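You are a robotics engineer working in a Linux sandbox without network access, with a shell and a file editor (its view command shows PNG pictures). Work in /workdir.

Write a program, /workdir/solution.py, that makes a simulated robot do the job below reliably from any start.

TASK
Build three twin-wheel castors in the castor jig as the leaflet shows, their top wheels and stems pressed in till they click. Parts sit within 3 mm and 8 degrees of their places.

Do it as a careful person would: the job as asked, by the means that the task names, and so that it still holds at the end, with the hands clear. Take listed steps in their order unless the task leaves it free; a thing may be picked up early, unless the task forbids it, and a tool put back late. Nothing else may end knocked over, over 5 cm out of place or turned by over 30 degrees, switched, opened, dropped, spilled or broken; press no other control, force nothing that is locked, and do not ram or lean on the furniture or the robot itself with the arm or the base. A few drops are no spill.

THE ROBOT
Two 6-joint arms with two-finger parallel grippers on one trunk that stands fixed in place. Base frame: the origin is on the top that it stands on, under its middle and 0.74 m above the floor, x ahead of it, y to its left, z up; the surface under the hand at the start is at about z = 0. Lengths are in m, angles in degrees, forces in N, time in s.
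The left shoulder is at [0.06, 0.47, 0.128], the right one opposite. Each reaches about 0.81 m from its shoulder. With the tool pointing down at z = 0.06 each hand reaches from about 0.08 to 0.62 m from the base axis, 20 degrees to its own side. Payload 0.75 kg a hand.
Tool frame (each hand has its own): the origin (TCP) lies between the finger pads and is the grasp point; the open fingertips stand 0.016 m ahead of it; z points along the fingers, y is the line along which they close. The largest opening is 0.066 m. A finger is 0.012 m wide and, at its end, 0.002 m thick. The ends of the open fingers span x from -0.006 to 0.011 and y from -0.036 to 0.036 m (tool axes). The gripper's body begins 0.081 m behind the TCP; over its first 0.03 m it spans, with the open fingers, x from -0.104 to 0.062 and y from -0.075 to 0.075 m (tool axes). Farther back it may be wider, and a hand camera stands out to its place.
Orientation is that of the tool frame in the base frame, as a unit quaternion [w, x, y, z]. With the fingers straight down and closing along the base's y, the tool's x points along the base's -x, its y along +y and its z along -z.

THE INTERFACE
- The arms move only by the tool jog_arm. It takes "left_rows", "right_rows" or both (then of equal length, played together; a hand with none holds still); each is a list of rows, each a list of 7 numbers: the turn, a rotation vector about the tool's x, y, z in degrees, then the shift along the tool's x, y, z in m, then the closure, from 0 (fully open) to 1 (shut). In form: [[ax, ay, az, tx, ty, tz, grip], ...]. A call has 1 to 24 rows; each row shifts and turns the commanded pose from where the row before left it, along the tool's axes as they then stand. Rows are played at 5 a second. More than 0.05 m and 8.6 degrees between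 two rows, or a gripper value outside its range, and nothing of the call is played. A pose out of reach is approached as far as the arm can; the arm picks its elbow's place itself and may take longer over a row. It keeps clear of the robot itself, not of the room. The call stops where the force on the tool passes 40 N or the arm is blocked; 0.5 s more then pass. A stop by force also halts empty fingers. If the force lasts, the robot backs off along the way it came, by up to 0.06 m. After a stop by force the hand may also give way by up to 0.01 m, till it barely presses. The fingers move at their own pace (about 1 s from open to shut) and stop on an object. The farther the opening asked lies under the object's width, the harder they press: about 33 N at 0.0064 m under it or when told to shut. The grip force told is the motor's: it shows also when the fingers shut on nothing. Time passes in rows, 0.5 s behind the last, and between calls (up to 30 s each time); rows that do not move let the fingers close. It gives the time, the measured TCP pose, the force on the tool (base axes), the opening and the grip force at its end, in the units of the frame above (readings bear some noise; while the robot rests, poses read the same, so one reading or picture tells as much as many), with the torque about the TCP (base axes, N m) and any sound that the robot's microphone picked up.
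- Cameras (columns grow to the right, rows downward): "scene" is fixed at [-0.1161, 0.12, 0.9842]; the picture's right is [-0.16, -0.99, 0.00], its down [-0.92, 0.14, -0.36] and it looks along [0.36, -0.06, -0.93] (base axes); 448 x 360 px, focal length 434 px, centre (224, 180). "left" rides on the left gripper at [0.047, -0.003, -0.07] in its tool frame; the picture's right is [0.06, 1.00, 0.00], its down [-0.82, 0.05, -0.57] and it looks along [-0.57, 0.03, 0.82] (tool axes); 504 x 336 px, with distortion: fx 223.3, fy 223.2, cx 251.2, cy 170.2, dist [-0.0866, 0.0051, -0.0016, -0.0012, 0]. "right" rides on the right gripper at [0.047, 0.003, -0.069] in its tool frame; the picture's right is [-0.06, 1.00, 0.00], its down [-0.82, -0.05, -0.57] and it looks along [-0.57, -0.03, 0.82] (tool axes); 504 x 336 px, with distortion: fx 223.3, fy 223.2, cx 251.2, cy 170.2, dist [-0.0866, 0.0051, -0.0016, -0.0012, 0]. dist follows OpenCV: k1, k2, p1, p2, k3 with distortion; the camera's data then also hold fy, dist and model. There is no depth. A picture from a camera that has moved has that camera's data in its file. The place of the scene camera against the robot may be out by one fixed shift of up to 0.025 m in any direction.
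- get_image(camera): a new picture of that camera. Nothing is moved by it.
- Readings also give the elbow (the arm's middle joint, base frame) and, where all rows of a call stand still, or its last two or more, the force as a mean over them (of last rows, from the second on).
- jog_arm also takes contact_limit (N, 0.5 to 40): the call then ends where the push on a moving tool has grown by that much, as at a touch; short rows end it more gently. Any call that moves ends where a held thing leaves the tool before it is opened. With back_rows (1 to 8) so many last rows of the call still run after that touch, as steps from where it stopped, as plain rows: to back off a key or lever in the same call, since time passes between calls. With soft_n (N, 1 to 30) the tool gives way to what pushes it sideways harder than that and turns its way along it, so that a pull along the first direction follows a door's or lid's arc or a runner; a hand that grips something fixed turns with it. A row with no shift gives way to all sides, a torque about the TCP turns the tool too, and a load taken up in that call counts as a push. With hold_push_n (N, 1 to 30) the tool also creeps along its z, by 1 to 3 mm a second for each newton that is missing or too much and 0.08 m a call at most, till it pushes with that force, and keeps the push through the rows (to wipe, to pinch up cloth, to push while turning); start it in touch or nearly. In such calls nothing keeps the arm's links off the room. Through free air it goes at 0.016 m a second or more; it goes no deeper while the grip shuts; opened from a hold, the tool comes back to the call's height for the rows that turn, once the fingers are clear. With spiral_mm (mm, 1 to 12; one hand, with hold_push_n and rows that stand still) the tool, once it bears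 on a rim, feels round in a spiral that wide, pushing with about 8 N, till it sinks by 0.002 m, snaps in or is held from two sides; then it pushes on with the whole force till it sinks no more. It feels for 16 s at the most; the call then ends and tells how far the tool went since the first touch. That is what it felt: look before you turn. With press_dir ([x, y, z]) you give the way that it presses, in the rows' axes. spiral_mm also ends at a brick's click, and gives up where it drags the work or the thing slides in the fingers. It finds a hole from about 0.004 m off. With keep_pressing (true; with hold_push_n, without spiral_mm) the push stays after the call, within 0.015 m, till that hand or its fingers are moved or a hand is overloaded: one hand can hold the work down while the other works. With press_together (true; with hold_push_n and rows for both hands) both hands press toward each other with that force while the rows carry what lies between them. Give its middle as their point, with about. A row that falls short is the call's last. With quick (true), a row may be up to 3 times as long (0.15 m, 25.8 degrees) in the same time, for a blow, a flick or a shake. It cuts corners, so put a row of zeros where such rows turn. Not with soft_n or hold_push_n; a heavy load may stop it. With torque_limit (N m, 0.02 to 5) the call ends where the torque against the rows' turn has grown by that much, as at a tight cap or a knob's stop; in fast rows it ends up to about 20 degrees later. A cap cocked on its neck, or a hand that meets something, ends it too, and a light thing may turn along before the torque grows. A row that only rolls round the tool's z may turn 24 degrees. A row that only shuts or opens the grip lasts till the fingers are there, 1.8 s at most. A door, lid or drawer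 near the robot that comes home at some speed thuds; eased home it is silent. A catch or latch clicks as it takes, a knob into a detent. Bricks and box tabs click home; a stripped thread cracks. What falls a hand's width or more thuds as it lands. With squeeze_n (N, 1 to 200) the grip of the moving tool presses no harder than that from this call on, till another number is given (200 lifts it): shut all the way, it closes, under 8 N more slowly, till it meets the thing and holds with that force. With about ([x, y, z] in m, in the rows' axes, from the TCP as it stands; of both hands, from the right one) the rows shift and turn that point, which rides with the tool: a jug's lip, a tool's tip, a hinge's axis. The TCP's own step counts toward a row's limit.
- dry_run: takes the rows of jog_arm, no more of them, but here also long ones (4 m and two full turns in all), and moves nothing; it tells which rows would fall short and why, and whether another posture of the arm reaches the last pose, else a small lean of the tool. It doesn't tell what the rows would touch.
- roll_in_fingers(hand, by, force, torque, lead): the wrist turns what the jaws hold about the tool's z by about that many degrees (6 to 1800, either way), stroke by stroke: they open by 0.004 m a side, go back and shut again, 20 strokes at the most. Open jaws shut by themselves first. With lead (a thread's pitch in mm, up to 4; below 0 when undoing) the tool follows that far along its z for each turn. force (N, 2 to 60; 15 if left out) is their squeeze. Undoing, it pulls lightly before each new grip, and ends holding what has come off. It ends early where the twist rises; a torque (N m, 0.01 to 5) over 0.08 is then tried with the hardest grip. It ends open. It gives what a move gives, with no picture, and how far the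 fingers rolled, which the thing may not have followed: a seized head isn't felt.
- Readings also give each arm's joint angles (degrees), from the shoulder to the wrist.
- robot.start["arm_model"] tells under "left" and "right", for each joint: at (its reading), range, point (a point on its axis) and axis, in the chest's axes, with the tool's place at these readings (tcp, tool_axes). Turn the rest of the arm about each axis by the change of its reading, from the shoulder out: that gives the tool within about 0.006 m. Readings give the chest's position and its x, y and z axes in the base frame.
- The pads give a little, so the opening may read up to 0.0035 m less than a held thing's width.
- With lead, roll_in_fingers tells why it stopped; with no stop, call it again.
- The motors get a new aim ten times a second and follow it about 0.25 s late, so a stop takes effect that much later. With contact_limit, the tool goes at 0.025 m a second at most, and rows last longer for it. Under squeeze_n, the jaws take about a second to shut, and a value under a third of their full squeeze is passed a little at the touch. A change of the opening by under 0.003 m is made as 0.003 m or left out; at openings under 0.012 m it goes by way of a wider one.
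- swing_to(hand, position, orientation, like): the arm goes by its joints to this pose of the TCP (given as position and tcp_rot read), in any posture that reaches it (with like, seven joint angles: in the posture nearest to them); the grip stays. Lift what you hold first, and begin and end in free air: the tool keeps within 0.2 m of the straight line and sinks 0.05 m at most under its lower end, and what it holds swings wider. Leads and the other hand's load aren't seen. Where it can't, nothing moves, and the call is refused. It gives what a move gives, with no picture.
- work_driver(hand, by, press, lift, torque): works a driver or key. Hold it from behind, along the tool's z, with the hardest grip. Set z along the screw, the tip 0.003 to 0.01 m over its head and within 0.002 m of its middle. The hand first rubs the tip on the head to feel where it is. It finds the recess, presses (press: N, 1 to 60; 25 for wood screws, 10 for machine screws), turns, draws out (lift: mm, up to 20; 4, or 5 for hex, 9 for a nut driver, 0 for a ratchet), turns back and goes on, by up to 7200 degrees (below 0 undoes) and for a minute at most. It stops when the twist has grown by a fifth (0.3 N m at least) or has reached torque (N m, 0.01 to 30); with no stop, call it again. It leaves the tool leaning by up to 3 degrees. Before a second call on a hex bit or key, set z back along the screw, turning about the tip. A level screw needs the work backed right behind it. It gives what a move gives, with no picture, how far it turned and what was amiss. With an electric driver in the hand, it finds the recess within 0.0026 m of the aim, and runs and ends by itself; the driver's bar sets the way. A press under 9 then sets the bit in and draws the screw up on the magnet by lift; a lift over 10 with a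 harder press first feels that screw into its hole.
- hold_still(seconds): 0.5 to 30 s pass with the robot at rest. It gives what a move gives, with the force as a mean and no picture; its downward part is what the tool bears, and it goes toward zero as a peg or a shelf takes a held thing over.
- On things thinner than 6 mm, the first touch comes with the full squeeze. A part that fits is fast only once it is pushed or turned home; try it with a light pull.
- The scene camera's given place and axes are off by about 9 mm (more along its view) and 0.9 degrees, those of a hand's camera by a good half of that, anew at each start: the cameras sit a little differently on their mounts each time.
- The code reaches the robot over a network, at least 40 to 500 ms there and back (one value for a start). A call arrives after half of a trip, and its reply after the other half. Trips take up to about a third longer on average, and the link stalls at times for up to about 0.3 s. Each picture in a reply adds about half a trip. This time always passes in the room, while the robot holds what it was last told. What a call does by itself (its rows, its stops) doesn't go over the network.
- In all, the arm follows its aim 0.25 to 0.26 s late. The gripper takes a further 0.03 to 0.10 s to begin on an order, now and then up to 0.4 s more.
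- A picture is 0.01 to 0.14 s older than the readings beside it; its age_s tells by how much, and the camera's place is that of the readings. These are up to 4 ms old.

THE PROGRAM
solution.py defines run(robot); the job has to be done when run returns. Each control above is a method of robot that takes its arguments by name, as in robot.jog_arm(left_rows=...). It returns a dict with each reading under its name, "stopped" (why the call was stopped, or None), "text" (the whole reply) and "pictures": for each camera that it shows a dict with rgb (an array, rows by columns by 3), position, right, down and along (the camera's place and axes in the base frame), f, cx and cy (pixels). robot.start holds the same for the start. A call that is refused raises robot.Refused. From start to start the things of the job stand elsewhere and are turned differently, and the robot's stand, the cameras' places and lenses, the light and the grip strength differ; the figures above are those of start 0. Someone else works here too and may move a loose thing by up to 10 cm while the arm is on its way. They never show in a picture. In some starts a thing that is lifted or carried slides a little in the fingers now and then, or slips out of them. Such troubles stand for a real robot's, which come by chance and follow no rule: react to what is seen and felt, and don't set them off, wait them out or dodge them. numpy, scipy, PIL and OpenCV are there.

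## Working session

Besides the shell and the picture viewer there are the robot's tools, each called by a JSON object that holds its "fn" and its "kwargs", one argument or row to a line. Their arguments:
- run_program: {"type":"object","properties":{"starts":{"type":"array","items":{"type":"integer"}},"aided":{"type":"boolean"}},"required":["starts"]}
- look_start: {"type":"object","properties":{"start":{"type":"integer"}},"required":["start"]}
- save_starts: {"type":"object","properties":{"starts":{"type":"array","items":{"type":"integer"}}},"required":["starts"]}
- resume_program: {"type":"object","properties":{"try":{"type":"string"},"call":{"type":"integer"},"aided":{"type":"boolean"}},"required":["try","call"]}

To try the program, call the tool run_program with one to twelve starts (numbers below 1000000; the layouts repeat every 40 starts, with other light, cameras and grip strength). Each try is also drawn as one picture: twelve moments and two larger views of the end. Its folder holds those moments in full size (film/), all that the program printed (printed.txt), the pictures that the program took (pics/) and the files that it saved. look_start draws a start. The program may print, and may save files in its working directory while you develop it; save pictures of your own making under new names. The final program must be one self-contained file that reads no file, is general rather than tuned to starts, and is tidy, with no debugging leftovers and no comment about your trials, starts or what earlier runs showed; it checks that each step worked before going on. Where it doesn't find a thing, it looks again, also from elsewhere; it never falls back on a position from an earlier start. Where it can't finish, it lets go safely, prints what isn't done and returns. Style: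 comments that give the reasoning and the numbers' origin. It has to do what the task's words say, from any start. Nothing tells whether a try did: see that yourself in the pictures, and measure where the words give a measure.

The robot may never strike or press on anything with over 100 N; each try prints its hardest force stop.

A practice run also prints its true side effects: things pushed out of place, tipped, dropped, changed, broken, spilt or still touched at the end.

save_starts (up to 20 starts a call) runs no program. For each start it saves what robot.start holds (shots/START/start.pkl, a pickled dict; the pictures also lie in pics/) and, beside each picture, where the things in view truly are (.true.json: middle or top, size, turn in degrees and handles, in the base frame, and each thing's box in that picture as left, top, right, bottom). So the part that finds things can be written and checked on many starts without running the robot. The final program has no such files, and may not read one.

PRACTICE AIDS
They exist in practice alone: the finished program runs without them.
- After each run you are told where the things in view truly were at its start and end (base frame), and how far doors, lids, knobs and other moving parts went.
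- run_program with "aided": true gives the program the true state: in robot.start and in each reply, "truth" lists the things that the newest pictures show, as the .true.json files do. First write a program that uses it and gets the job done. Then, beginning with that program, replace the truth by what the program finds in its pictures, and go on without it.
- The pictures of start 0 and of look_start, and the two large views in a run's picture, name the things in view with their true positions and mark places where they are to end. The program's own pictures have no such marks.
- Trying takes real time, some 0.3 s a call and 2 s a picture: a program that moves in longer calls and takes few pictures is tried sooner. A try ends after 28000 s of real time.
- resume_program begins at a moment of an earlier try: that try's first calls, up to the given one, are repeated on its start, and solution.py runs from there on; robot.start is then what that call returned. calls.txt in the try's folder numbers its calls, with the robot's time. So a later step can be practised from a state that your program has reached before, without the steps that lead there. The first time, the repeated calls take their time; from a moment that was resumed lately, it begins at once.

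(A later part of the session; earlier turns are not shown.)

View /workdir/v/a.png

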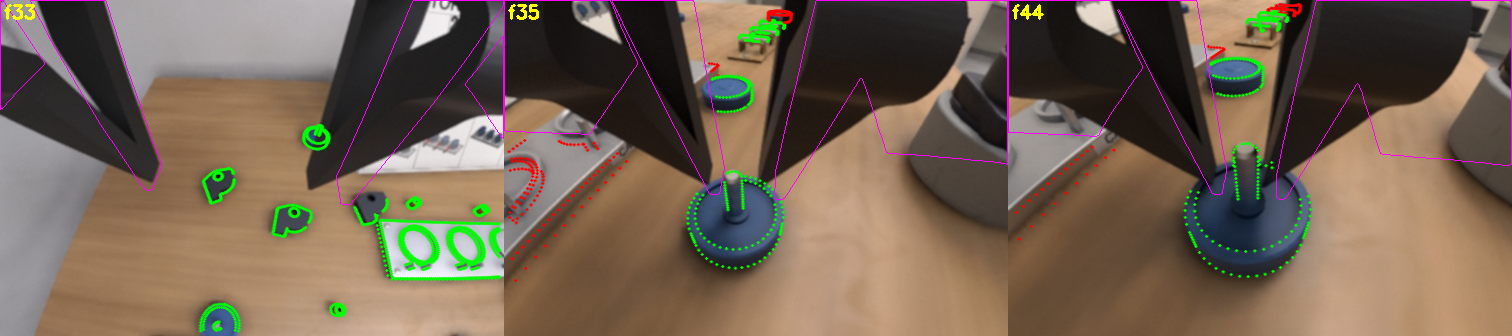

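```bash
cd /workdir && ls && wc -l src/*.py && cat src/a_geometry.py src/b_shapes.py src/c_parts.py
```

```text
__pycache__
_r.py
all.py
b1.py
b2.py
b3.py
b4.pkl
b4.py
b5.py
ba.pkl
ba.py
ba2.pkl
c1.pkl
c1.py
c2.pkl
c2.py
c3.py
c4.py
c5.py
c6.py
c7.py
c8.py
cal0.py
cam0.py
d1.py
dev0.py
devtail.py
drop.py
e1.py
e2.py
e3.py
e4.py
e5.py
e6.py
e7.py
e8.py
e9.py
ed.py
end.py
ex.py
exv.py
f1.py
fr.pkl
fr.py
fr2.py
fr3.py
grid.py
hv.py
k1.pkl
k1.py
k2.py
k3.py
k4.py
k5.py
k6.py
kin1.py
kin2.py
kin3.py
lay.py
lib.py
mk.sh
mont.py
o1.pkl
o1.txt
o2.pkl
o2.txt
pics
plot.py
poses0.pkl
pp.sh
pr.py
r1.py
rk.py
rs.sh
runs
s.sh
shapes_dev.py
shots
sm.sh
sn.sh
solution.py
src
src_bak1
src_bak2
src_bak3
src_bak4
st1.py
start0
stemfits.pkl
sv.py
t1.py
t10.py
t11.py
t12.py
t13.py
t2.py
t3.py
t4.py
t5.py
t6.py
t7.py
t8.py
t9.py
tc.py
tp.py
ts.py
tsl.py
tt.py
v
v1.py
v2.py
v3.py
v4.py
v5.py
v6.py
viz.py
w1.pkl
w1.py
w2.py
w3.pkl
w3.py
    69 src/a_geometry.py
   106 src/b_shapes.py
   188 src/c_parts.py
   163 src/d_view.py
    96 src/e_filter.py
   102 src/f_kinematics.py
   392 src/g_world.py
   151 src/h_arm.py
   226 src/i_planner.py
   476 src/j_job.py
  1969 total
import itertools

import cv2
import numpy as np
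from scipy.ndimage import gaussian_filter1d
from scipy.spatial import ConvexHull
from scipy.spatial.transform import Rotation

MM = 0.001
DEG = np.pi / 180
X, Y, Z = np.eye(3)


# ---------------------------------------------------------------------------------------------
# Poses are 4 x 4 matrices. A small change of a pose is (shift, rotation vector) in its own axes.
# ---------------------------------------------------------------------------------------------

def turn(vector):
    return cv2.Rodrigues(np.asarray(vector, float))[0]


def turn_vector(rotation):
    return Rotation.from_matrix(rotation).as_rotvec()


def pose(position=(0, 0, 0), rotation=np.eye(3)):
    matrix = np.eye(4)
    matrix[:3, :3], matrix[:3, 3] = rotation, position
    return matrix


def inverse(frame):
    return pose(-frame[:3, 3] @ frame[:3, :3], frame[:3, :3].T)


def apply(frame, points):
    return np.asarray(points) @ frame[:3, :3].T + frame[:3, 3]


def shifted(frame, shift):
    """The pose moved along the base's axes."""
    return pose(frame[:3, 3] + shift, frame[:3, :3])


def changed(frame, change):
    return frame @ pose(change[:3], turn(change[3:]))


def change_between(first, second):
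    step = inverse(first) @ second
    return np.r_[step[:3, 3], turn_vector(step[:3, :3])]


def unit(vectors):
    return vectors / (np.linalg.norm(vectors, axis=-1, keepdims=True) + 1e-12)


def heading(vector):
    return np.arctan2(vector[1], vector[0])


def wrapped(angle):
    return (angle + np.pi) % (2 * np.pi) - np.pi


def turn_onto(first, second):
    """The shortest rotation that takes one unit vector to another."""
    axis = np.cross(first, second)
    return turn(unit(axis) * np.arctan2(np.linalg.norm(axis), first @ second))


# ---------------------------------------------------------------------------------------------
# Shapes: the edges by which a thing is measured in a picture, and the solids by which it hides.
# ---------------------------------------------------------------------------------------------

# Materials, which are also the kinds of edges. An edge may as well be merely BRIGHT inside, or EITHER brighter or darker.
BLUE, BRASS, DARK, PALE, BRIGHT, EITHER, WOOD = range(7)


class Shape:
    """Built from sizes in mm, kept in m.

    Polished steel looks like the table wherever it mirrors the table. Of a `polished` shape only
    the faces count that mirror the room, from its -x down to 14 degrees under the horizon.
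    """

    def __init__(self, polished=False):
        self.polished = polished
        # A row of `edges`: point, tangent, the normals of the two faces that meet there,
        # the kind as an outline, the kind as a crease (-1: not used), the length it stands for.
        self.edges = np.zeros((0, 15))
        self.tubes = []
        self.solids = []
        self.corners = []

    def _add(self, points, tangents, face_a, face_b, outline, crease, length):
        columns = np.broadcast_arrays(points * MM, tangents, face_a, face_b, [outline, crease, length * MM])
        self.edges = np.vstack([self.edges, np.hstack(columns)])

    def line(self, start, end, face_a, face_b, count, outline=-1, crease=-1):
        start, end = np.array(start, float), np.array(end, float)
        along = (np.arange(count)[:, None] + .75) / (count + .5)
        self._add(start + along * (end - start), unit(end - start), face_a, face_b, outline, crease,
                  np.linalg.norm(end - start) / count)

    def circle(self, radius, z, slopes, outline=-1, crease=-1, centre=(0, 0)):
        """`slopes`: where the two faces look, in degrees (0 outward, 90 up, 180 inward)."""
        out = self.spokes(int(12 + 1.5 * radius))
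        faces = [out * np.cos(slope * DEG) + Z * np.sin(slope * DEG) for slope in slopes]
        self._add(out * radius + [*centre, z], np.cross(Z, out), *faces, outline, crease, 2 * np.pi * radius / len(out))

    def lathe(self, profile, outline):
        """A convex body turned round the z axis; `profile` holds (radius, z) from the bottom up."""
        sides = list(zip(profile, profile[1:]))
        slopes = [-90] + [np.arctan2(low[0] - high[0], high[1] - low[1]) / DEG for low, high in sides] + [90]
        for (radius, z), *pair in zip(profile, slopes, slopes[1:]):
            self.circle(radius, z, pair, outline)
        for (radius, bottom), (next_radius, top) in sides:
            if radius == next_radius and top - bottom > 5:  # a tube's outline depends on where it is seen from
                self.tubes.append((radius * MM, np.arange(bottom + 1.5, top - 1, 2) * MM, outline))
        self.solid(np.vstack([self.spokes(20) * radius + Z * z for radius, z in profile]))

    def solid(self, corners):
        corners = np.array(corners, float) * MM
        self.corners.append(corners)
        self.solids.append(np.unique(ConvexHull(corners).equations.round(7), axis=0))

    def prism(self, polygon, bottom, top):
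        self.solid([(x, y, z) for x, y in polygon for z in (bottom, top)])

    @staticmethod
    def spokes(count):
        angles = np.arange(count) * 2 * np.pi / count
        return np.stack([np.cos(angles), np.sin(angles), 0 * angles], 1)

    def edges_seen_from(self, eye):
        """Points, tangents, outward directions, kinds (-1: not to be seen) and lengths."""
        points, tangents, face_a, face_b, rest = np.split(self.edges, 5, axis=1)
        sight = unit(eye - points)

        def shows(face):
            facing = (sight * face).sum(1)
            return (facing > 0) & ((2 * facing * face[:, 0] < sight[:, 0] + .25) | (not self.polished))

        sees_a, sees_b = shows(face_a), shows(face_b)
        kinds = np.where(sees_a & sees_b, rest[:, 1], np.where(sees_a | sees_b, rest[:, 0], -1))
        seen, other = np.where(sees_a[:, None], [face_a, face_b], [face_b, face_a])
        outward = other - seen * (seen * other).sum(1, keepdims=True)
        rows = [np.c_[points, tangents, outward, kinds, rest[:, 2]]]
        for radius, heights, kind in self.tubes:
            middle, half_width = heading(eye), np.arccos(min(1, radius / (np.hypot(*eye[:2]) + 1e-9)))
            if self.polished:
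                middle, half_width = np.pi + wrapped(middle - np.pi) / 2, 52 * DEG
            for angle in (middle - half_width, middle + half_width):
                out = np.array([np.cos(angle), np.sin(angle), 0])
                rows.append([[*(out * radius + Z * z), *Z, *out, kind if half_width > .3 else -1, heights[1] - heights[0]]
                             for z in heights])
        rows = np.vstack(rows)
        return rows[:, :3], rows[:, 3:6], rows[:, 6:9], rows[:, 9].astype(int), rows[:, 10]

    def hides(self, eye, points, margin):
        """Which lines of sight pass through a solid that is `margin` larger on all sides."""
        hidden = np.zeros(len(points), bool)
        for faces in self.solids:
            at_eye = faces[:, :3] @ eye + faces[:, 3] - margin
            slope = (points - eye) @ faces[:, :3].T + 1e-12
            crossing = -at_eye / slope
            enters = np.where(slope < 0, crossing, 0).max(1)
            leaves = np.where(slope > 0, crossing, 1).min(1)
            hidden |= np.maximum(enters, 0) < np.minimum(leaves, 1)
        return hidden

    def distances(self, points):
        """From each point to the nearest solid: below zero inside, and a little short off a corner."""
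        return np.min([(points @ faces[:, :3].T + faces[:, 3]).max(1) for faces in self.solids], axis=0)


# ---------------------------------------------------------------------------------------------
# The things of the job. Their sizes (mm) are measured from close pictures of the parts.
# ---------------------------------------------------------------------------------------------

NESTS = np.array([85, 0, -85]) * MM  # along the jig's y, from the robot's left to its right
PLATE_TOP = 11.8 * MM


def outline_of(polygon):
    """Each side of a counter-clockwise polygon as start, end and outward normal."""
    return [(a, b, unit(np.array([b[1] - a[1], a[0] - b[0], 0]))) for a, b in zip(polygon, polygon[1:] + polygon[:1])]


def rectangle(x_range, y_range):
    return [(x_range[i], y_range[j]) for i, j in ((0, 0), (1, 0), (1, 1), (0, 1))]


def wheel_shape(height, recess, pin=False):
    shape = Shape()
    shape.lathe([(23.5, 0), (24.85, 1.4), (24.85, height - .85), (24, height)], BLUE)
    shape.circle(recess, height, (90, 180), EITHER, EITHER)
    if pin:
        shape.lathe([(3.9, 13), (3.9, 40.6), (2.7, 41.8)], EITHER)
    return shape


def bush_shape():
    """Both ends are alike."""
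    shape = Shape()
    shape.lathe([(6.9, 0), (6.9, 16.6)], BRASS)
    for z, slope in ((0, -90), (16.6, 90)):
        shape.circle(4.5, z, (slope, 180), EITHER, EITHER)
    return shape


def yoke_shape():
    """The origin is under the middle of the bore, and the socket looks along -x."""
    shape, top = Shape(), 15.9
    arc = [(27.8 * np.cos(angle * DEG), 27.8 * np.sin(angle * DEG)) for angle in range(180, 271, 15)]
    polygon = [(-37.7, 27.3), (-37.8, 8.8), (-26.9, 7.25), *arc, (7.1, -26.7), (12.9, -.15), (11.3, 8.1), (1.8, 27.35)]
    sides = outline_of(polygon)
    for start, end, normal in sides:
        count = int(np.hypot(*np.subtract(end, start)) / 2.4)
        shape.line((*start, top), (*end, top), Z, normal, count, DARK)
        shape.line((*start, .5), (*end, .5), -Z, normal, count, DARK)
    for corner in (0, 1, 10, 13):
        shape.line((*polygon[corner], 0), (*polygon[corner], top), sides[corner - 1][2], sides[corner][2], 6, DARK)
    shape.circle(7.5, top, (90, 180), EITHER, EITHER)
    shape.prism(polygon[2:], 0, top)
    shape.prism(polygon[:3] + polygon[-1:], 0, top)
    return shape


def stem_shape():
    """The origin is the middle, and z points to the plain end, which goes into the socket."""
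    shape = Shape(polished=True)
    shape.lathe([(3.5, -20.6), (5.25, -18.85), (5.25, 1.7)], PALE)
    shape.lathe([(8, .65), (8, 2.7)], EITHER)
    shape.lathe([(4.75, 1.7), (4.75, 18.85), (3, 20.6)], PALE)
    return shape


def stem_ends():
    """Between the fingers a stem mirrors the hand. Its far end and the near end's chamfer stay bright."""
    shape = Shape()
    for end in (-1, 1):
        for radius, z, *faces in ((4.5, 19.2, -X, end * Z), (5.05, 18.9, -X, -end * Z), (3.2, 20.9, unit(end * Z - .2 * X), X)):
            shape.line((-radius, -2.6, end * z), (-radius, 2.6, end * z), *faces, 5, BRIGHT)
    return shape


def jig_shape():
    """The origin is on the table under the middle nest, and the posts stand towards -x."""
    shape, top, plate = Shape(), 11.6, rectangle((-49.8, 39.65), (-139.7, 139.7))
    for start, end, normal in outline_of(plate):
        count = int(np.hypot(*np.subtract(end, start)) / 3.5)
        shape.line((*start, top), (*end, top), Z, normal, count, PALE, PALE)
        shape.line((*start, .7), (*end, .7), -Z, normal, count // 2, EITHER)
    shape.prism(plate, 0, top)
    for y in NESTS / MM:
        shape.circle(29.9, 17.9, (90, 0), EITHER, EITHER, (0, y))
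        shape.circle(27.15, 17.9, (90, 180), EITHER, EITHER, (0, y))
        shape.circle(29.9, top, (-90, 0), EITHER, -1, (0, y))
        shape.circle(25.7, top, (-90, 180), EITHER, -1, (0, y))
        for y_range in ((y + 5.8, y + 7.6), (y + 28.6, y + 32)):
            post = rectangle((-37.8, -31.5), y_range)
            sides = outline_of(post)
            for corner in range(4):
                shape.line((*post[corner], 14), (*post[corner], 31), sides[corner - 1][2], sides[corner][2], 6, EITHER)
            shape.prism(post, top, 36)
    return shape


def cradle_shape():
    """A stem's share of the wooden rack. It has the table's colour, so it is placed by its stem, not measured."""
    shape = Shape()
    shape.prism(rectangle((-25, 25), (-35, 35)), 0, 5)
    for x_range in ((-17, -13.5), (13.5, 17)):
        shape.prism(rectangle(x_range, (-9, 9)), 0, 22.5)
    return shape


def leaflet_shape():
    """A card that leans back on a prop. The origin is the middle of its foot, and it faces -x."""
    shape, face = Shape(), unit(np.array([-265, 0, 135]))
    shape.line((0, -210, 0), (0, 210, 0), face, -Z, 50, PALE)
    for y in (-210, 210):
        shape.line((0, y, 0), (45, y, 88), face, unit(np.sign(y) * Y - 9 * face), 15, PALE)
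    shape.solid([(x, y, z) for x, z in ((0, 0), (135, 265), (193, 0)) for y in (-210, 210)])
    return shape


def finger_shape(side):
    """A wedge in the tool's axes, as it stands when shut, with the slide that carries it."""
    shape, mirror = Shape(), np.array([1, side, 1])

    def corner(behind_tip, camera_side, outer):
        return mirror * [8.2 + .21 * behind_tip if camera_side else -1.8 - .353 * behind_tip,
                         2 + .42 * behind_tip if outer else .1 * behind_tip, 16 - behind_tip]

    shape.line(corner(0, 0, 0), corner(46, 0, 0), -side * Y, -X, 30, DARK)
    shape.line(corner(0, 1, 0), corner(0, 0, 0), -side * Y, Z, 6, DARK)
    shape.line(corner(0, 1, 1), corner(26, 1, 1), X, mirror * [0, .8, .6], 20, DARK, DARK)
    shape.solid([corner(*choice) for choice in itertools.product((0, 85), (0, 1), (0, 1))])
    shape.solid([mirror * choice for choice in itertools.product((0, 20), (14, 38), (-27, -60))])
    return shape


def robot_furniture():
    """The camera's mast and the two arms' feet."""
    shape = Shape()
    for x, y, radius, top in [(0, 0, 55, 30), (0, 0, 28, 600)] + [(60, y, *size) for y in (-470, 470) for size in ((115, 25), (80, 200))]:
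        shape.prism(Shape.spokes(12)[:, :2] * radius + [x, y], 0, top)
    return shape


class Kind:
    """A part's `rests` are the poses in which it lies steady, up to a turn about the vertical. It is set down
    in the first of them. If it has fallen, its axis may have any of `tilts`."""

    def __init__(self, name, shape, colour=None, rests=(), tilts=(0, 20, 40), symmetric=True, laid_out=pose(), when_held=None):
        self.name, self.shape, self.colour, self.symmetric, self.laid_out = name, shape, colour, symmetric, laid_out
        self.rests, self.tilts, self.when_held = rests, np.array(tilts) * DEG, when_held or shape
        corners = np.vstack(shape.corners)
        self.corners, self.height = corners, corners[:, 2].max()
        self.middle = (corners.min(0) + corners.max(0)) / 2
        self.radius = np.linalg.norm(corners - self.middle, axis=1).max()
        self.end_for_end = pose(2 * self.middle * Z, turn(X * np.pi))

    def placed(self, middle, rotation):
        return pose(middle - rotation @ self.middle, rotation)

    def rest_near(self, frame):
        """The rest that a measured pose stands for, or None if the part lies askew or on something else."""
        for rest in self.rests:
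            axis = 2 if rest[2, 2] < .5 else 0
            middle = np.r_[apply(frame, self.middle)[:2], apply(rest, self.middle)[2]]
            level = self.placed(middle, turn(Z * heading(frame[:3, axis])) @ rest[:3, :3])
            if self.agree(frame, level, 3 * MM, 12 * DEG):
                return level
        return None

    def agree(self, first, second, distance, angle):
        between = turn_onto(first[:3, 2], second[:3, 2]) if self.symmetric else first[:3, :3].T @ second[:3, :3]
        return (np.linalg.norm(apply(first, self.middle) - apply(second, self.middle)) < distance
                and np.linalg.norm(turn_vector(between)) < angle and first[:3, 2] @ second[:3, 2] > 0)

    def attitudes(self):
        """Rotations that cover the ways in which a fallen part may lie, some 20 degrees apart."""
        for tilt in self.tilts:
            for way in np.linspace(0, 2 * np.pi, int(17 * np.sin(tilt)) + 1, endpoint=False):
                for spin in [0] if self.symmetric else np.arange(0, 360, 20) * DEG:
                    yield turn(Z * way) @ turn(Y * tilt) @ turn(Z * spin)


IN_RACK = pose(Z * 21.4 * MM, turn(Y * 90 * DEG))
OFF_RACK = pose(Z * 7.8 * MM, turn(Y * 83 * DEG))  # a stem on the table rests on its collar and its tail
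AXLE_WHEEL = Kind("axle wheel", wheel_shape(14.8, 21, pin=True), BLUE, [pose()])
SNAP_WHEEL = Kind("top wheel", wheel_shape(14.2, 21.9), BLUE, [pose()])
BUSH = Kind("bush", bush_shape(), BRASS, [pose(), pose(Z * 6.9 * MM, IN_RACK[:3, :3])], (0, 30, 60, 90))
YOKE = Kind("yoke", yoke_shape(), DARK, [pose()], symmetric=False)
STEM = Kind("stem", stem_shape(), PALE, [OFF_RACK, IN_RACK], (60, 85, 110), laid_out=IN_RACK, when_held=stem_ends())
JIG = Kind("jig", jig_shape())
CRADLE = Kind("cradle", cradle_shape())
LEAFLET = Kind("leaflet", leaflet_shape())
FINGERS = {side: finger_shape(side) for side in (-1, 1)}
```

```bash
cd /workdir && cat src/d_view.py src/e_filter.py
```

```text
# ---------------------------------------------------------------------------------------------
# Pictures
# ---------------------------------------------------------------------------------------------

def widened(mask, pixels):
    """A mask grown by so many pixels, or shrunk if they are negative."""
    disc = cv2.getStructuringElement(cv2.MORPH_ELLIPSE, (2 * abs(pixels) + 1,) * 2)
    return (cv2.dilate if pixels > 0 else cv2.erode)(mask.astype(np.uint8), disc) > 0


def centroid(mask):
    moments = cv2.moments(mask.astype(np.uint8))
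    return np.array([moments["m10"], moments["m01"]]) / max(moments["m00"], 1)


class View:
    """A picture with its lens. Points are given in the camera's frame (right, down, along)."""

    def __init__(self, picture):
        self.size = np.array(picture["rgb"].shape[1::-1])
        self.focal = np.array([picture["f"], picture["fy"]])
        self.centre = np.array([picture["cx"], picture["cy"]])
        self.distortion = np.array(picture["dist"], float)
        self.rgb = self.balanced(np.asarray(picture["rgb"], np.float32))
        red, green, blue = cv2.GaussianBlur(self.rgb, (0, 0), .6).transpose(2, 0, 1)
        self.materials = np.select([blue > 1.4 * red + 10, blue < .68 * green - 8,
                                    (blue > .75 * red) & (green < 88), blue > .78 * red, red < 40],
                                   [BLUE, BRASS, DARK, PALE, DARK], WOOD).astype(np.uint8)

    @staticmethod
    def balanced(rgb):
        """Takes out the light's and the camera's cast by bringing the table's wood to one colour."""
        sample = rgb[::3, ::3].reshape(-1, 3)
        red, _, blue = sample.T
        wood = sample[(blue < .75 * red) & (blue > .3 * red) & (red > 60)]
        return rgb * np.float32([160, 126, 93] / np.median(wood, axis=0)) if len(wood) > 100 else rgb

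    def pixels(self, points):
        k1, k2, p1, p2, k3 = self.distortion
        flat = points[..., :2] / np.maximum(points[..., 2:], 1e-4)
        x, y = flat[..., 0], flat[..., 1]
        r2 = np.minimum(x * x + y * y, 4)  # beyond the picture's corners the polynomial means nothing
        radial = 1 + r2 * (k1 + r2 * (k2 + r2 * k3))
        skew = np.stack([2 * p1 * x * y + p2 * (r2 + 2 * x * x), p1 * (r2 + 2 * y * y) + 2 * p2 * x * y], -1)
        return (flat * radial[..., None] + skew * (r2 < 4)[..., None]) * self.focal + self.centre

    def rays(self, pixels):
        rays = np.concatenate([(pixels - self.centre) / self.focal, np.ones_like(pixels[..., :1])], -1)
        for _ in range(12):
            rays[..., :2] += (pixels - self.pixels(rays)) / self.focal
        return rays

    def contains(self, pixels, margin):
        return ((pixels > margin) & (pixels < self.size - 1 - margin)).all(-1)

    def silhouette(self, shape, placed, grow=0):
        """The pixels that a shape covers when it stands at `placed`, widened by `grow` pixels."""
        mask = np.zeros(self.materials.shape, np.uint8)
        for corners in shape.corners:
            corners = apply(placed, corners)
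            corners = corners[corners[:, 2] > .003]
            if len(corners) > 2:  # straight edges bend in the picture, so each is drawn in pieces
                hull = corners[cv2.convexHull(np.float32(corners[:, :2] / corners[:, 2:]), returnPoints=False)[:, 0]]
                pieces = np.linspace(hull, np.roll(hull, -1, axis=0), 8, endpoint=False, axis=1).reshape(-1, 3)
                cv2.fillPoly(mask, [np.int32(self.pixels(pieces).clip(-4000, 4000) * 16)], 1, shift=4)
        return widened(mask, grow)

    def colours(self, pixels):
        pixels = pixels.astype(np.float32)
        return cv2.remap(self.rgb, pixels[..., 0], pixels[..., 1], cv2.INTER_LINEAR, borderMode=cv2.BORDER_REPLICATE)

    def find_edges(self, pixels, normals, kinds, reach):
        """How far along each normal the nearest strong edge of its kind lies (px), and its strength."""
        steps = np.arange(-reach - 2.5, reach + 2.6, .5)
        across = pixels[:, None] + steps[:, None] * normals[:, None]
        along = normals[:, None, ::-1] * [1, -1]
        red, green, blue = sum(self.colours(across + side * along) for side in (-1, 0, 1)).transpose(2, 0, 1) / 3
        # For each kind a mix of colours that rises outwards. Light and shade hardly change it on one side of the edge.
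        mixes = [red - .5 * blue, 1.5 * blue - .9 * green, .6 * abs(red - .9 * blue) + .4 * green, red - 1.65 * blue, -blue, green]
        slope = gaussian_filter1d(np.choose(kinds[:, None], mixes), 1.3, axis=1, order=1) * 2
        slope[kinds == EITHER] = abs(slope[kinds == EITHER])
        before, here, after, steps = slope[:, 4:-6], slope[:, 5:-5], slope[:, 6:-4], steps[5:-5]
        score = here * (here >= before) * (here > after) * np.exp(-.7 * (steps / reach) ** 2)
        best = np.arange(len(pixels)), score.argmax(1)
        bend = np.minimum(before[best] - 2 * here[best] + after[best], -1e-6)
        offset = steps[best[1]] + np.clip(.25 * (before[best] - after[best]) / bend, -.5, .5)
        return offset, np.where(score[best] > 0, here[best], 0)


class Fit:
    """Lays a shape's edges on those in a picture, from a guessed pose with a known covariance.

    `blockers` are (shape, pose) of what may hide it. Edges under the height `doubtful_below` count only
    against wood, for on steel they run into their own mirror image. Afterwards `support` is the share
    of the outline that has an edge under it, `length` how much outline could be seen (px), and
    `information` and `pull` are the normal equations for the change of the guess.
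    """

    def __init__(self, view, shape, guess, covariance, blockers, start=None, doubtful_below=-np.inf):
        self.view, self.shape, self.blockers, self.doubtful_below = view, shape, blockers, doubtful_below
        self.placed = guess if start is None else start
        self.change = change_between(guess, self.placed)
        self.support = self.length = self.surprise = self.detail = 0
        self.information, self.pull = np.zeros((6, 6)), np.zeros(6)
        reach, fine_rounds = None, 0
        while fine_rounds < 3:
            pixels, normals, kinds, slopes, lengths = self.edges(fine=reach is not None and reach < 4)
            if len(pixels) < 6:
                self.support = self.length = 0
                return
            if reach is None:
                reach = np.clip(2.5 * np.sqrt(np.percentile(((slopes @ covariance) * slopes).sum(1), 90)), 2.5, 25)
            offsets, strengths = view.find_edges(pixels, normals, kinds, reach)
            sure = kinds != EITHER
            # Points nearer together than 4 px tell the same; an edge under 7 grey levels a pixel may be grain.
            weights = np.minimum(1, lengths / 4) * strengths ** 2 / (strengths ** 2 + 7 ** 2) * np.where(sure, 1, .3)
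            self.weigh(slopes, offsets, weights / (1 + (offsets * 3.5 / reach) ** 2), sure)
            solved = np.linalg.solve(np.eye(6) + self.information @ covariance, self.pull)
            self.change = covariance @ solved
            self.placed, self.surprise = changed(guess, self.change), self.change @ solved
            self.length = lengths[sure].sum()
            met = abs(offsets) < 1 + .25 * MM * np.linalg.norm(slopes[:, :3], axis=1)
            self.support = lengths[sure & met & (strengths > 3)].sum() / (self.length + 1e-9)
            self.detail = strengths[~sure & met].sum() / (np.count_nonzero(~sure) + 1)
            reach = max(2, .6 * reach)
            fine_rounds += reach == 2

    def merit(self):
        return self.support - self.surprise / 100

    def edges(self, fine):
        """The edge points in sight: pixel, outward normal, kind, motion along the normal with the pose, length."""
        rotation = self.placed[:3, :3]
        points, tangents, outward, kinds, lengths = self.shape.edges_seen_from(inverse(self.placed)[:3, 3])
        seen = apply(self.placed, points)
        keep = np.flatnonzero((kinds >= 0) & (fine | (kinds != EITHER)) & (seen[:, 2] > .01)
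                              & self.view.contains(self.view.pixels(seen), 4))
        for shape, placed, margin in [(self.shape, self.placed, -.2 * MM)] + [(*b, 1.2 * MM) for b in self.blockers]:
            back = inverse(placed)
            keep = keep[~shape.hides(back[:3, 3], apply(back, seen[keep]), margin)]
        pixels = self.view.pixels(seen[keep])
        motion = np.stack([(self.view.pixels(seen[keep] + 1e-6 * axis) - pixels) / 1e-6 for axis in rotation.T], -1)
        along, out = (np.einsum("nij,nj->ni", motion, vectors[keep]) for vectors in (tangents, outward))
        normals = unit(along[:, ::-1] * [1, -1])
        normals *= np.sign((normals * out).sum(1))[:, None]
        slopes = np.einsum("ni,nij->nj", normals, motion)
        columns, rows = np.rint(pixels + 4 * normals).astype(int).T
        clear = (points[keep, 2] > self.doubtful_below) | (self.view.materials[rows, columns] == WOOD)
        return [column[clear] for column in (pixels, normals, kinds[keep], np.c_[slopes, np.cross(points[keep], slopes)],
                                             np.linalg.norm(along, axis=1) * lengths[keep])]

    def weigh(self, slopes, offsets, weights, sure):
        """Neighbouring points err alike, so all count as 30 at the most. Blur and an error of size move
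        the whole outline in or out; that is a seventh unknown, which is eliminated here."""
        scale = np.linalg.norm(slopes[:, :3], axis=1)  # px per m
        weights = weights / (1 + weights.sum() / 30) / (.3 ** 2 + (.1 * MM * scale) ** 2)
        rows = np.c_[slopes, offsets + slopes @ self.change, sure]
        normal = rows.T @ (rows * weights[:, None])
        normal[7, 7] += 1 / (.25 ** 2 + (.08 * MM * scale.mean()) ** 2)
        normal -= np.outer(normal[7], normal[7]) / normal[7, 7]
        self.information, self.pull = normal[:6, :6], normal[:6, 6]


# ---------------------------------------------------------------------------------------------
# One Kalman filter holds all that is unknown: the errors of both arms and the poses of the things.
# ---------------------------------------------------------------------------------------------

def spread(shift_mm, turn_degrees):
    """The six standard deviations of a pose."""
    return np.r_[np.broadcast_to(shift_mm, 3) * MM, np.broadcast_to(turn_degrees, 3) * DEG]


def covariance_of(deviations, axes=np.eye(3)):
    """The covariance of a pose whose deviations are given along other axes (the columns of `axes`)."""
    factor = np.kron(np.eye(2), axes) * deviations
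    return factor @ factor.T


class Unknown:
    """A vector or a pose, with its rows in the filter's covariance."""

    def __init__(self, value, rows):
        self.value, self.rows = value, rows
        self.block = np.ix_(rows, rows)

    def moved(self, change):
        return changed(self.value, change) if self.value.ndim == 2 else self.value + change


class Filter:
    def __init__(self):
        self.unknowns = []
        self.covariance = np.zeros((0, 0))

    def add(self, value, covariance):
        unknown = Unknown(np.array(value, float), len(self.covariance) + np.arange(len(covariance)))
        self.unknowns.append(unknown)
        self.covariance = np.pad(self.covariance, (0, len(covariance)))
        self.loosen(unknown, covariance)
        return unknown

    def loosen(self, unknown, covariance):
        self.covariance[unknown.block] += covariance

    def fade(self, unknown, kept, covariance):
        """Forgets all but a share of an unknown whose mean is zero and whose covariance is given."""
        unknown.value = unknown.value * kept
        self.covariance[unknown.rows] *= kept
        self.covariance[:, unknown.rows] *= kept
        self.loosen(unknown, covariance * (1 - kept ** 2))

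    def linearised(self, function, unknowns):
        """A pose that depends on some unknowns, and its Jacobian."""
        value, jacobian = function(), np.zeros((6, len(self.covariance)))
        for unknown in unknowns:
            kept = unknown.value
            for row, step in zip(unknown.rows, np.eye(len(unknown.rows)) * 1e-6):
                unknown.value = unknown.moved(step)
                jacobian[:, row] = change_between(value, function()) / 1e-6
                unknown.value = kept
        return value, jacobian

    def redefine(self, unknown, function, unknowns):
        unknown.value, jacobian = self.linearised(function, unknowns)
        self.covariance[unknown.rows] = jacobian @ self.covariance
        self.covariance[:, unknown.rows] = self.covariance @ jacobian.T

    def adjust(self, measurements):
        """Works in poses that lie too far from the belief for one linear step: all at once, by Gauss and Newton.

        Each is (function, measured value, covariance). One that contradicts the others counts for less.
        """
        starts, change = [unknown.value for unknown in self.unknowns], np.zeros(len(self.covariance))
        for tolerated in (np.inf, np.inf, 300, 100, 30, 30):
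            information, pull = 0, 0
            for function, measured, covariance in measurements:
                value, jacobian = self.linearised(function, self.unknowns)
                miss, weight = change_between(value, measured), np.linalg.inv(covariance)
                weight /= 1 + miss @ weight @ miss / tolerated
                information += jacobian.T @ weight @ jacobian
                pull += jacobian.T @ weight @ (miss + jacobian @ change)
            left = self.covariance @ np.linalg.inv(np.eye(len(change)) + information @ self.covariance)
            change = left @ pull
            for unknown, start in zip(self.unknowns, starts):
                unknown.value = start
                unknown.value = unknown.moved(change[unknown.rows])
        self.covariance = (left + left.T) / 2

    def update(self, jacobian, information, pull):
        cross = self.covariance @ jacobian.T
        gain = cross @ np.linalg.inv(np.eye(6) + information @ jacobian @ cross)
        change = gain @ pull
        for unknown in self.unknowns:
            unknown.value = unknown.moved(change[unknown.rows])
        left = self.covariance - gain @ information @ cross.T
        # A twentieth of each correction stays in doubt, for what the linearisation has missed.
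        self.covariance = (left + left.T) / 2 + np.diag((change / 20) ** 2)
```

```bash
cd /workdir && cat src/f_kinematics.py; sed -n 1,250p src/g_world.py
```

```text
# ---------------------------------------------------------------------------------------------
# An arm: waist, shoulder, elbow, forearm roll, wrist pitch and wrist roll, all zero when it is
# stretched along x. The sizes and ranges are those of robot.start["arm_model"].
# ---------------------------------------------------------------------------------------------

LINKS = np.array([.3059, .3, .1997])
JOINT_RANGE = np.array([[-150, -170, 33, -70, 22, -160], [150, -13, 158, 70, 120, 160]]) * DEG  # with a margin
DOWN = np.diag([-1., 1, -1])
TIPS = np.array([3.2, 0, 16]) * MM  # midway between the fingertips, in the tool's axes
PADS = TIPS - 6 * MM * Z            # where they bear on a part
FULL_OPENING = .066


def chain(joints, links=LINKS):
    """The elbow's and the wrist's place and the tool's pose, from the shoulder."""
    upper = turn(Z * joints[0]) @ turn(Y * joints[1])
    fore = upper @ turn(Y * joints[2])
    tool = fore @ turn(X * joints[3]) @ turn(Y * (joints[4] + np.pi / 2)) @ turn(Z * joints[5])
    elbow = links[0] * upper[:, 0]
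    wrist = elbow + links[1] * fore[:, 0]
    return elbow, wrist, pose(wrist + links[2] * tool[:, 2], tool)


def solve_chain(tool, links=LINKS):
    """The joints, elbow up, for a pose given from the shoulder; NaN where it is out of reach."""
    wrist = tool[:3, 3] - links[2] * tool[:3, 2]
    span = np.linalg.norm(wrist)
    bend = (span ** 2 - links[0] ** 2 - links[1] ** 2) / (2 * links[0] * links[1])
    if abs(bend) > 1:
        return np.full(6, np.nan)
    waist, elbow = heading(wrist), np.arccos(bend)
    shoulder = -np.arcsin(wrist[2] / span) - np.arctan2(links[1] * np.sin(elbow), links[0] + links[1] * bend)
    hand = (turn(Z * waist) @ turn(Y * (shoulder + elbow))).T @ tool[:3, :3]
    return np.array([waist, shoulder, elbow, np.arctan2(hand[1, 2], -hand[2, 2]),
                     np.arccos(np.clip(hand[0, 2], -1, 1)), np.arctan2(hand[0, 1], -hand[0, 0])])


def weight_levers(joints):
    """How hard the arm's own weight turns each joint, about 1 where the limb behind it is level."""
    fore = joints[1] + joints[2]
    hand_out = np.cos(fore) * np.cos(joints[4]) - np.sin(fore) * np.cos(joints[3]) * np.sin(joints[4])
    hand_aside = np.sin(joints[3]) * np.sin(joints[4])
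    return np.array([0, np.cos(joints[1]) + .5 * np.cos(fore) + .15 * hand_out, np.cos(fore) + .3 * hand_out,
                     -hand_aside * np.cos(fore), hand_out, 0])


class ArmModel:
    """Where an arm's fingers and camera truly are, given what its motors read."""

    WOBBLE = covariance_of(spread(.4, .12))  # what the errors below leave unexplained; it changes with the posture

    def __init__(self, side, belief):
        self.side, self.belief = side, belief
        self.sign = 1 if side == "left" else -1
        self.shoulder = np.array([.06, .47 * self.sign, .128])
        self.joints, self.opening, self.finger_looks = np.zeros(6), FULL_OPENING, 0
        self.offsets = belief.add(np.zeros(6), np.diag(np.array([1, 1, 1, 3, 3, 4]) * DEG) ** 2)
        self.sag = belief.add(np.zeros(6), np.eye(6) * (.5 * DEG) ** 2)
        self.links = belief.add(LINKS, np.eye(3) * (.7 * MM) ** 2)
        self.base = belief.add(pose(self.shoulder), covariance_of(spread([5, 3, 3], .2)))
        self.hand = belief.add(pose(), covariance_of(spread(.6, .4)))
        self.wobble = belief.add(np.zeros(6), self.WOBBLE)
        axes = turn(-Z * 3.44 * DEG * self.sign) @ turn(-Y * 35.1 * DEG) @ turn(Z * 90 * DEG)  # as the task gives them
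        self.mount = belief.add(pose([.047, -.003 * self.sign, -.07], axes), covariance_of(spread([4, 4, 8], .7)))
        self.unknowns = [self.offsets, self.sag, self.links, self.base, self.hand, self.wobble, self.mount]

    def read(self, reply):
        w, *vector = reply[self.side + "_tcp_rot"]
        self.reading = pose(reply[self.side + "_position"], Rotation.from_quat([*vector, w]).as_matrix())
        self.opening = reply[self.side + "_grip_width"]
        self.stand_at(solve_chain(shifted(self.reading, -self.shoulder)))

    def stand_at(self, joints):
        if np.isfinite(joints).all():
            self.belief.fade(self.wobble, np.exp(-np.linalg.norm(joints - self.joints)), self.WOBBLE)
            self.joints = joints

    def tool(self, joints=None):
        joints = self.joints if joints is None else joints
        true_joints = joints + self.offsets.value + self.sag.value * weight_levers(joints)
        return changed(self.base.value @ chain(true_joints, self.links.value)[2] @ self.hand.value, self.wobble.value)

    def camera(self, joints=None):
        return self.tool(joints) @ self.mount.value

    def joints_for(self, tool):
        """What the motors read when the tool truly has this pose; NaN where it is out of reach."""
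        flange = inverse(self.base.value) @ tool @ inverse(changed(self.hand.value, self.wobble.value))
        joints = unbent = solve_chain(flange, self.links.value) - self.offsets.value
        for _ in range(2):
            joints = unbent - self.sag.value * weight_levers(joints)
        return joints

    def reaches(self, tool, leeway=0):
        joints = self.joints_for(tool)
        return bool((joints > JOINT_RANGE[0] - leeway).all() and (joints < JOINT_RANGE[1] + leeway).all())

    def finger(self, side):
        """A finger's pose in the camera's frame."""
        return inverse(self.mount.value) @ pose(Y * side * self.opening / 2)


# ---------------------------------------------------------------------------------------------
# What stands where
# ---------------------------------------------------------------------------------------------

CELL = 3 * MM
TABLE_GRID = np.stack(np.meshgrid(np.arange(-.15, .8, CELL), np.arange(-.75, .75, CELL), [5 * MM], indexing="ij"), -1)[:, :, 0]


class Thing:
    """`local` is its pose on its `carrier`: the table (None), an ArmModel or another Thing."""

    def __init__(self, kind, local):
        self.kind, self.local, self.carrier, self.grasp = kind, local, None, None
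        self.evidence = 0  # that a wheel has a pin, or that a stem points the way it is taken to
        self.doubtful = True  # it wants a close look before it is taken
        self.askew = False  # it wants setting down and taking anew before it is fitted

    def pose(self):
        if self.carrier is None:
            return self.local.value
        return (self.carrier.pose() if isinstance(self.carrier, Thing) else self.carrier.tool()) @ self.local.value

    def middle(self):
        return apply(self.pose(), self.kind.middle)

    @property
    def unknowns(self):
        return [self.local] + (self.carrier.unknowns if self.carrier else [])

    @property
    def loose(self):
        return self.carrier is None and bool(self.kind.rests)

    def slack(self):
        """How it may have moved unnoticed: between two flat fingers, on the table, or by its play in the jig."""
        if isinstance(self.carrier, ArmModel):  # it slides under its weight, and swings about the pads
            back = inverse(self.local.value)
            down, axis = back[:3, :3] @ (self.carrier.tool()[2, :3] * [1, 0, 1]), back[:3, 1]
            moves = np.array([np.r_[down, 0 * down] * 4 * MM, np.r_[np.cross(apply(back, PADS), axis), axis] * 3 * DEG])
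            return moves.T @ moves + covariance_of(spread(.25, .5))
        return on_table(self.pose(), 3, 8) if self.loose else on_table(self.pose(), 1, 2)


def on_table(frame, shift_mm, turn_degrees):
    """The covariance of a pose that may only slide and turn on the table."""
    return covariance_of(spread([shift_mm, shift_mm, .15], [.15, .15, turn_degrees]), frame[:3, :3].T)


def best_match(paleness, pale_boxes, wood_boxes):
    """Where a pattern of pale and wooden boxes (x0, x1, y0, y1 in mm) fits the table's map best.

    The score is 2 for a perfect match and 0 on an even ground. Jig and leaflet face the robot, more or less.
    """
    half = 80
    cells = np.stack(np.meshgrid(*[np.arange(-half, half + 1) * CELL / MM] * 2, [0], indexing="ij"), -1)[:, :, 0]
    matches = []
    for angle in np.arange(-30, 31, 3) * DEG:
        x, y, _ = np.moveaxis(cells @ turn(Z * angle), -1, 0)
        pattern = 0
        for sign, boxes in ((1, pale_boxes), (-1, wood_boxes)):
            for x0, x1, y0, y1 in boxes:
                inside = (x > x0) & (x < x1) & (y > y0) & (y < y1)
                pattern = pattern + sign * inside / inside.sum() / len(boxes)
        scores = cv2.filter2D(paleness, -1, np.float32(pattern), borderType=cv2.BORDER_CONSTANT)
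        cell = np.unravel_index(scores.argmax(), scores.shape)
        matches.append((scores[cell], pose(TABLE_GRID[cell] * [1, 1, 0], turn(Z * angle))))
    return max(matches, key=lambda match: match[0])


class World:
    def __init__(self):
        self.belief = Filter()
        self.things = []
        self.jig = self.leaflet = self.examined = None
        self.furniture = robot_furniture()
        self.lost_at = []  # where parts have gone missing
        self.paleness = np.zeros(TABLE_GRID.shape[:2], np.float32)  # 1 pale, -1 wood, 0 other or not seen yet

    def add(self, kind, frame, covariance):
        self.things.append(Thing(kind, self.belief.add(frame, covariance)))
        return self.things[-1]

    def calibrate(self, sightings):
        """Finds the jig's place and the arms' errors from (Look, Fit of the jig), then takes those pictures in."""
        look, fit = sightings[-1]
        rough = look.camera() @ fit.placed
        self.jig = self.add(JIG, pose(rough[:3, 3] * [1, 1, 0], turn(Z * heading(rough[:3, 0]))),
                            covariance_of(spread([50, 50, 0], [0, 0, 15])))
        self.belief.adjust([(lambda look=look: look.placed(self.jig), fit.placed,
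                             np.linalg.inv(fit.information + np.eye(6)) + covariance_of(spread(1, .3))) for look, fit in sightings])
        for look, _ in sightings:
            look.chart()
        for look, _ in sightings:
            present = look.arm.joints
            look.arm.stand_at(look.joints)
            look.take_in()
            look.arm.stand_at(present)

    def find_leaflet(self):
        """The wall behind the table is pale too, so wood has to show before the leaflet and at both its ends."""
        score, frame = best_match(self.paleness, [(5, 40, -200, 200)], [(-35, -8, -200, 200), (0, 15, -260, -222), (0, 15, 222, 260)])
        if score > 1.75:
            self.leaflet = self.add(LEAFLET, frame, covariance_of(spread([6, 12, 1], [.2, 1, 2])))

    def amid_table(self, place):
        return self.paleness[np.linalg.norm((TABLE_GRID - place)[..., :2], axis=2) < .07].sum() * CELL ** 2 < -.6 * np.pi * .07 ** 2

    def add_cradle(self, stem):
        cradle = self.add(CRADLE, inverse(IN_RACK), np.zeros((6, 6)))
        cradle.carrier = stem
        self.hand_to(cradle, None, 0)

    def loose(self, kind):
        return [thing for thing in self.things if thing.kind is kind and thing.loose]

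    def lose(self, thing):
        if thing in self.things:
            self.things.remove(thing)
            self.lost_at.append(thing.middle())

    def hand_to(self, thing, carrier, covariance):
        """From now on the thing rides with another carrier; the change may have moved it by `covariance`."""
        anchor = Thing(None, Unknown(pose(), []))
        anchor.carrier = carrier
        self.belief.redefine(thing.local, lambda: inverse(anchor.pose()) @ thing.pose(), thing.unknowns + anchor.unknowns)
        self.belief.loosen(thing.local, covariance)
        thing.carrier = carrier

    def reverse(self, thing):
        self.belief.redefine(thing.local, lambda: thing.local.value @ thing.kind.end_for_end, [thing.local])

    def square_in_fingers(self, thing, meant):
        """Shutting fingers bring a part to their middle and lay its sides flat on their own."""
        def offset():
            local = thing.local.value
            return pose(local[:3, 3] - meant[:3, 3], local[:3, :3] @ meant[:3, :3].T)

        self.belief.loosen(thing.local, covariance_of(spread([0, 2, 0], [3, 0, 3]), thing.local.value[:3, :3].T))
        value, jacobian = self.belief.linearised(offset, [thing.local])
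        information = np.diag(1 / spread([np.inf, .3, np.inf], [.7, np.inf, 1.5]) ** 2)
        self.belief.update(jacobian, information, information @ change_between(value, pose()))

    def seat(self, thing, carrier, local, covariance):
        self.belief.redefine(thing.local, lambda: local, [])
        self.belief.loosen(thing.local, covariance)
        thing.carrier = carrier


class Look:
    """One picture from a hand's camera, worked into the world. `measured` lists the things it has shown."""

    def __init__(self, world, arm, picture):
        self.world, self.belief, self.arm, self.view = world, world.belief, arm, View(picture)
        if arm.opening > FULL_OPENING - .3 * MM and arm.finger_looks < 4:
            self.measure_fingers()
        self.fingers = [(shape, arm.finger(side)) for side, shape in FINGERS.items()]
        self.behind_fingers = np.any([self.view.silhouette(*finger, 2) for finger in self.fingers], axis=0)
        self.joints, self.measured = arm.joints, []

    def take_in(self):
        if self.world.leaflet is None:
            self.chart()
            self.world.find_leaflet()
        for thing in list(self.world.things):
            if thing.kind is not CRADLE and thing is not self.world.examined:
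                self.follow(thing)
        self.chart()
        if self.world.examined is None:
            self.discover()

    def chart(self):
        paleness = self.table_map()
        self.world.paleness = np.where(paleness != 0, paleness, self.world.paleness)

    def camera(self):
        return self.arm.camera(self.joints)

    def placed(self, thing):
        return inverse(self.camera()) @ thing.pose()

    def blockers(self, kind, placed, itself=None):
        """The fingers, and the things that lie in about the same direction as one that stands at `placed`."""
        def cone(other_kind, other_placed):
            middle = apply(other_placed, other_kind.middle)
            ratio = other_kind.radius / np.linalg.norm(middle)
            return unit(middle), np.arcsin(ratio) if ratio < 1 else np.pi

        found, back, (axis, width) = list(self.fingers), inverse(self.camera()), cone(kind, placed)
        for other in self.world.things:
            other_placed = back @ other.pose()
            other_axis, other_width = cone(other.kind, other_placed)
            if other is not itself and np.arccos(np.clip(axis @ other_axis, -1, 1)) < width + other_width + .05:
                found.append((other.kind.shape, other_placed))
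        return found

    def fit(self, thing, slack=0, start=None):
        guess, jacobian = self.belief.linearised(lambda: self.placed(thing), set(thing.unknowns + self.arm.unknowns))
        covariance = jacobian @ self.belief.covariance @ jacobian.T + slack
        doubtful = 13 * MM if thing.carrier and thing.kind is not STEM else -np.inf  # the upper rims lie just above this
        at_hand = thing.carrier or np.linalg.norm(thing.middle() - apply(self.arm.tool(), PADS)) < 15 * MM
        shape = thing.kind.when_held if at_hand else thing.kind.shape
        return Fit(self.view, shape, guess, covariance, self.blockers(thing.kind, guess, thing), start, doubtful), jacobian

    def accept(self, thing, fit, jacobian):
        trust = .02 if thing.kind is LEAFLET else 1  # its shape is only roughly known
        self.belief.update(jacobian, trust * fit.information, trust * fit.pull)
        self.measured.append(thing)
        if thing.loose and thing.kind.colour == BLUE:
            thing.evidence += self.pin_evidence(fit.placed)
            thing.kind = AXLE_WHEEL if thing.evidence > 0 else SNAP_WHEEL
        if fit.shape is STEM.shape:
            self.check_direction(thing, fit)

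    def check_direction(self, stem, fit):
        """A stem's outline is much the same either way round, but its collar is off the middle."""
        other = Fit(self.view, STEM.shape, fit.placed @ STEM.end_for_end, on_table(stem.pose(), 1, 2), fit.blockers)
        stem.evidence += (fit.detail - other.detail) / fit.placed[2, 3] ** 2
        if stem.evidence < 0:
            self.world.reverse(stem)
            stem.evidence *= -1

    def follow(self, thing):
        """Measures a known thing. If it isn't quite where it was, it may have slid; if bare wood shows, it's gone."""
        if thing.kind.rests and not self.view.contains(self.view.pixels(apply(self.placed(thing), thing.kind.middle)), 0):
            return
        fit, jacobian = self.fit(thing)
        if fit.length < 15:
            return
        if thing.kind.rests and (fit.support < .8 or fit.surprise > 12):
            slack = thing.slack()
            variances, axes = np.linalg.eigh(slack[:3, :3])
            shifts = [0 * X] + [axis * factor * variance ** .5 for variance, axis in zip(variances, axes.T)
                                for factor in (-2, -1, 1, 2) if variance > (2 * MM) ** 2]
            second = max((self.fit(thing, slack, self.placed(thing) @ pose(shift))[0] for shift in shifts), key=Fit.merit)
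            if second.support > .7 and second.merit() > fit.merit() + .08:
                self.belief.loosen(thing.local, slack)
                fit = second
        if fit.support > .55 and fit.surprise < 40:
            self.accept(thing, fit, jacobian)
        elif thing.loose and self.share(WOOD, thing.kind, self.placed(thing)) > .75:
            self.world.lose(thing)

    def share(self, material, kind, placed):
        """How much of a thing's silhouette shows a material."""
        covered = self.view.materials[self.view.silhouette(kind.shape, placed)]
        return (covered == material).sum() / (len(covered) + 5)

    def pin_evidence(self, placed):
```

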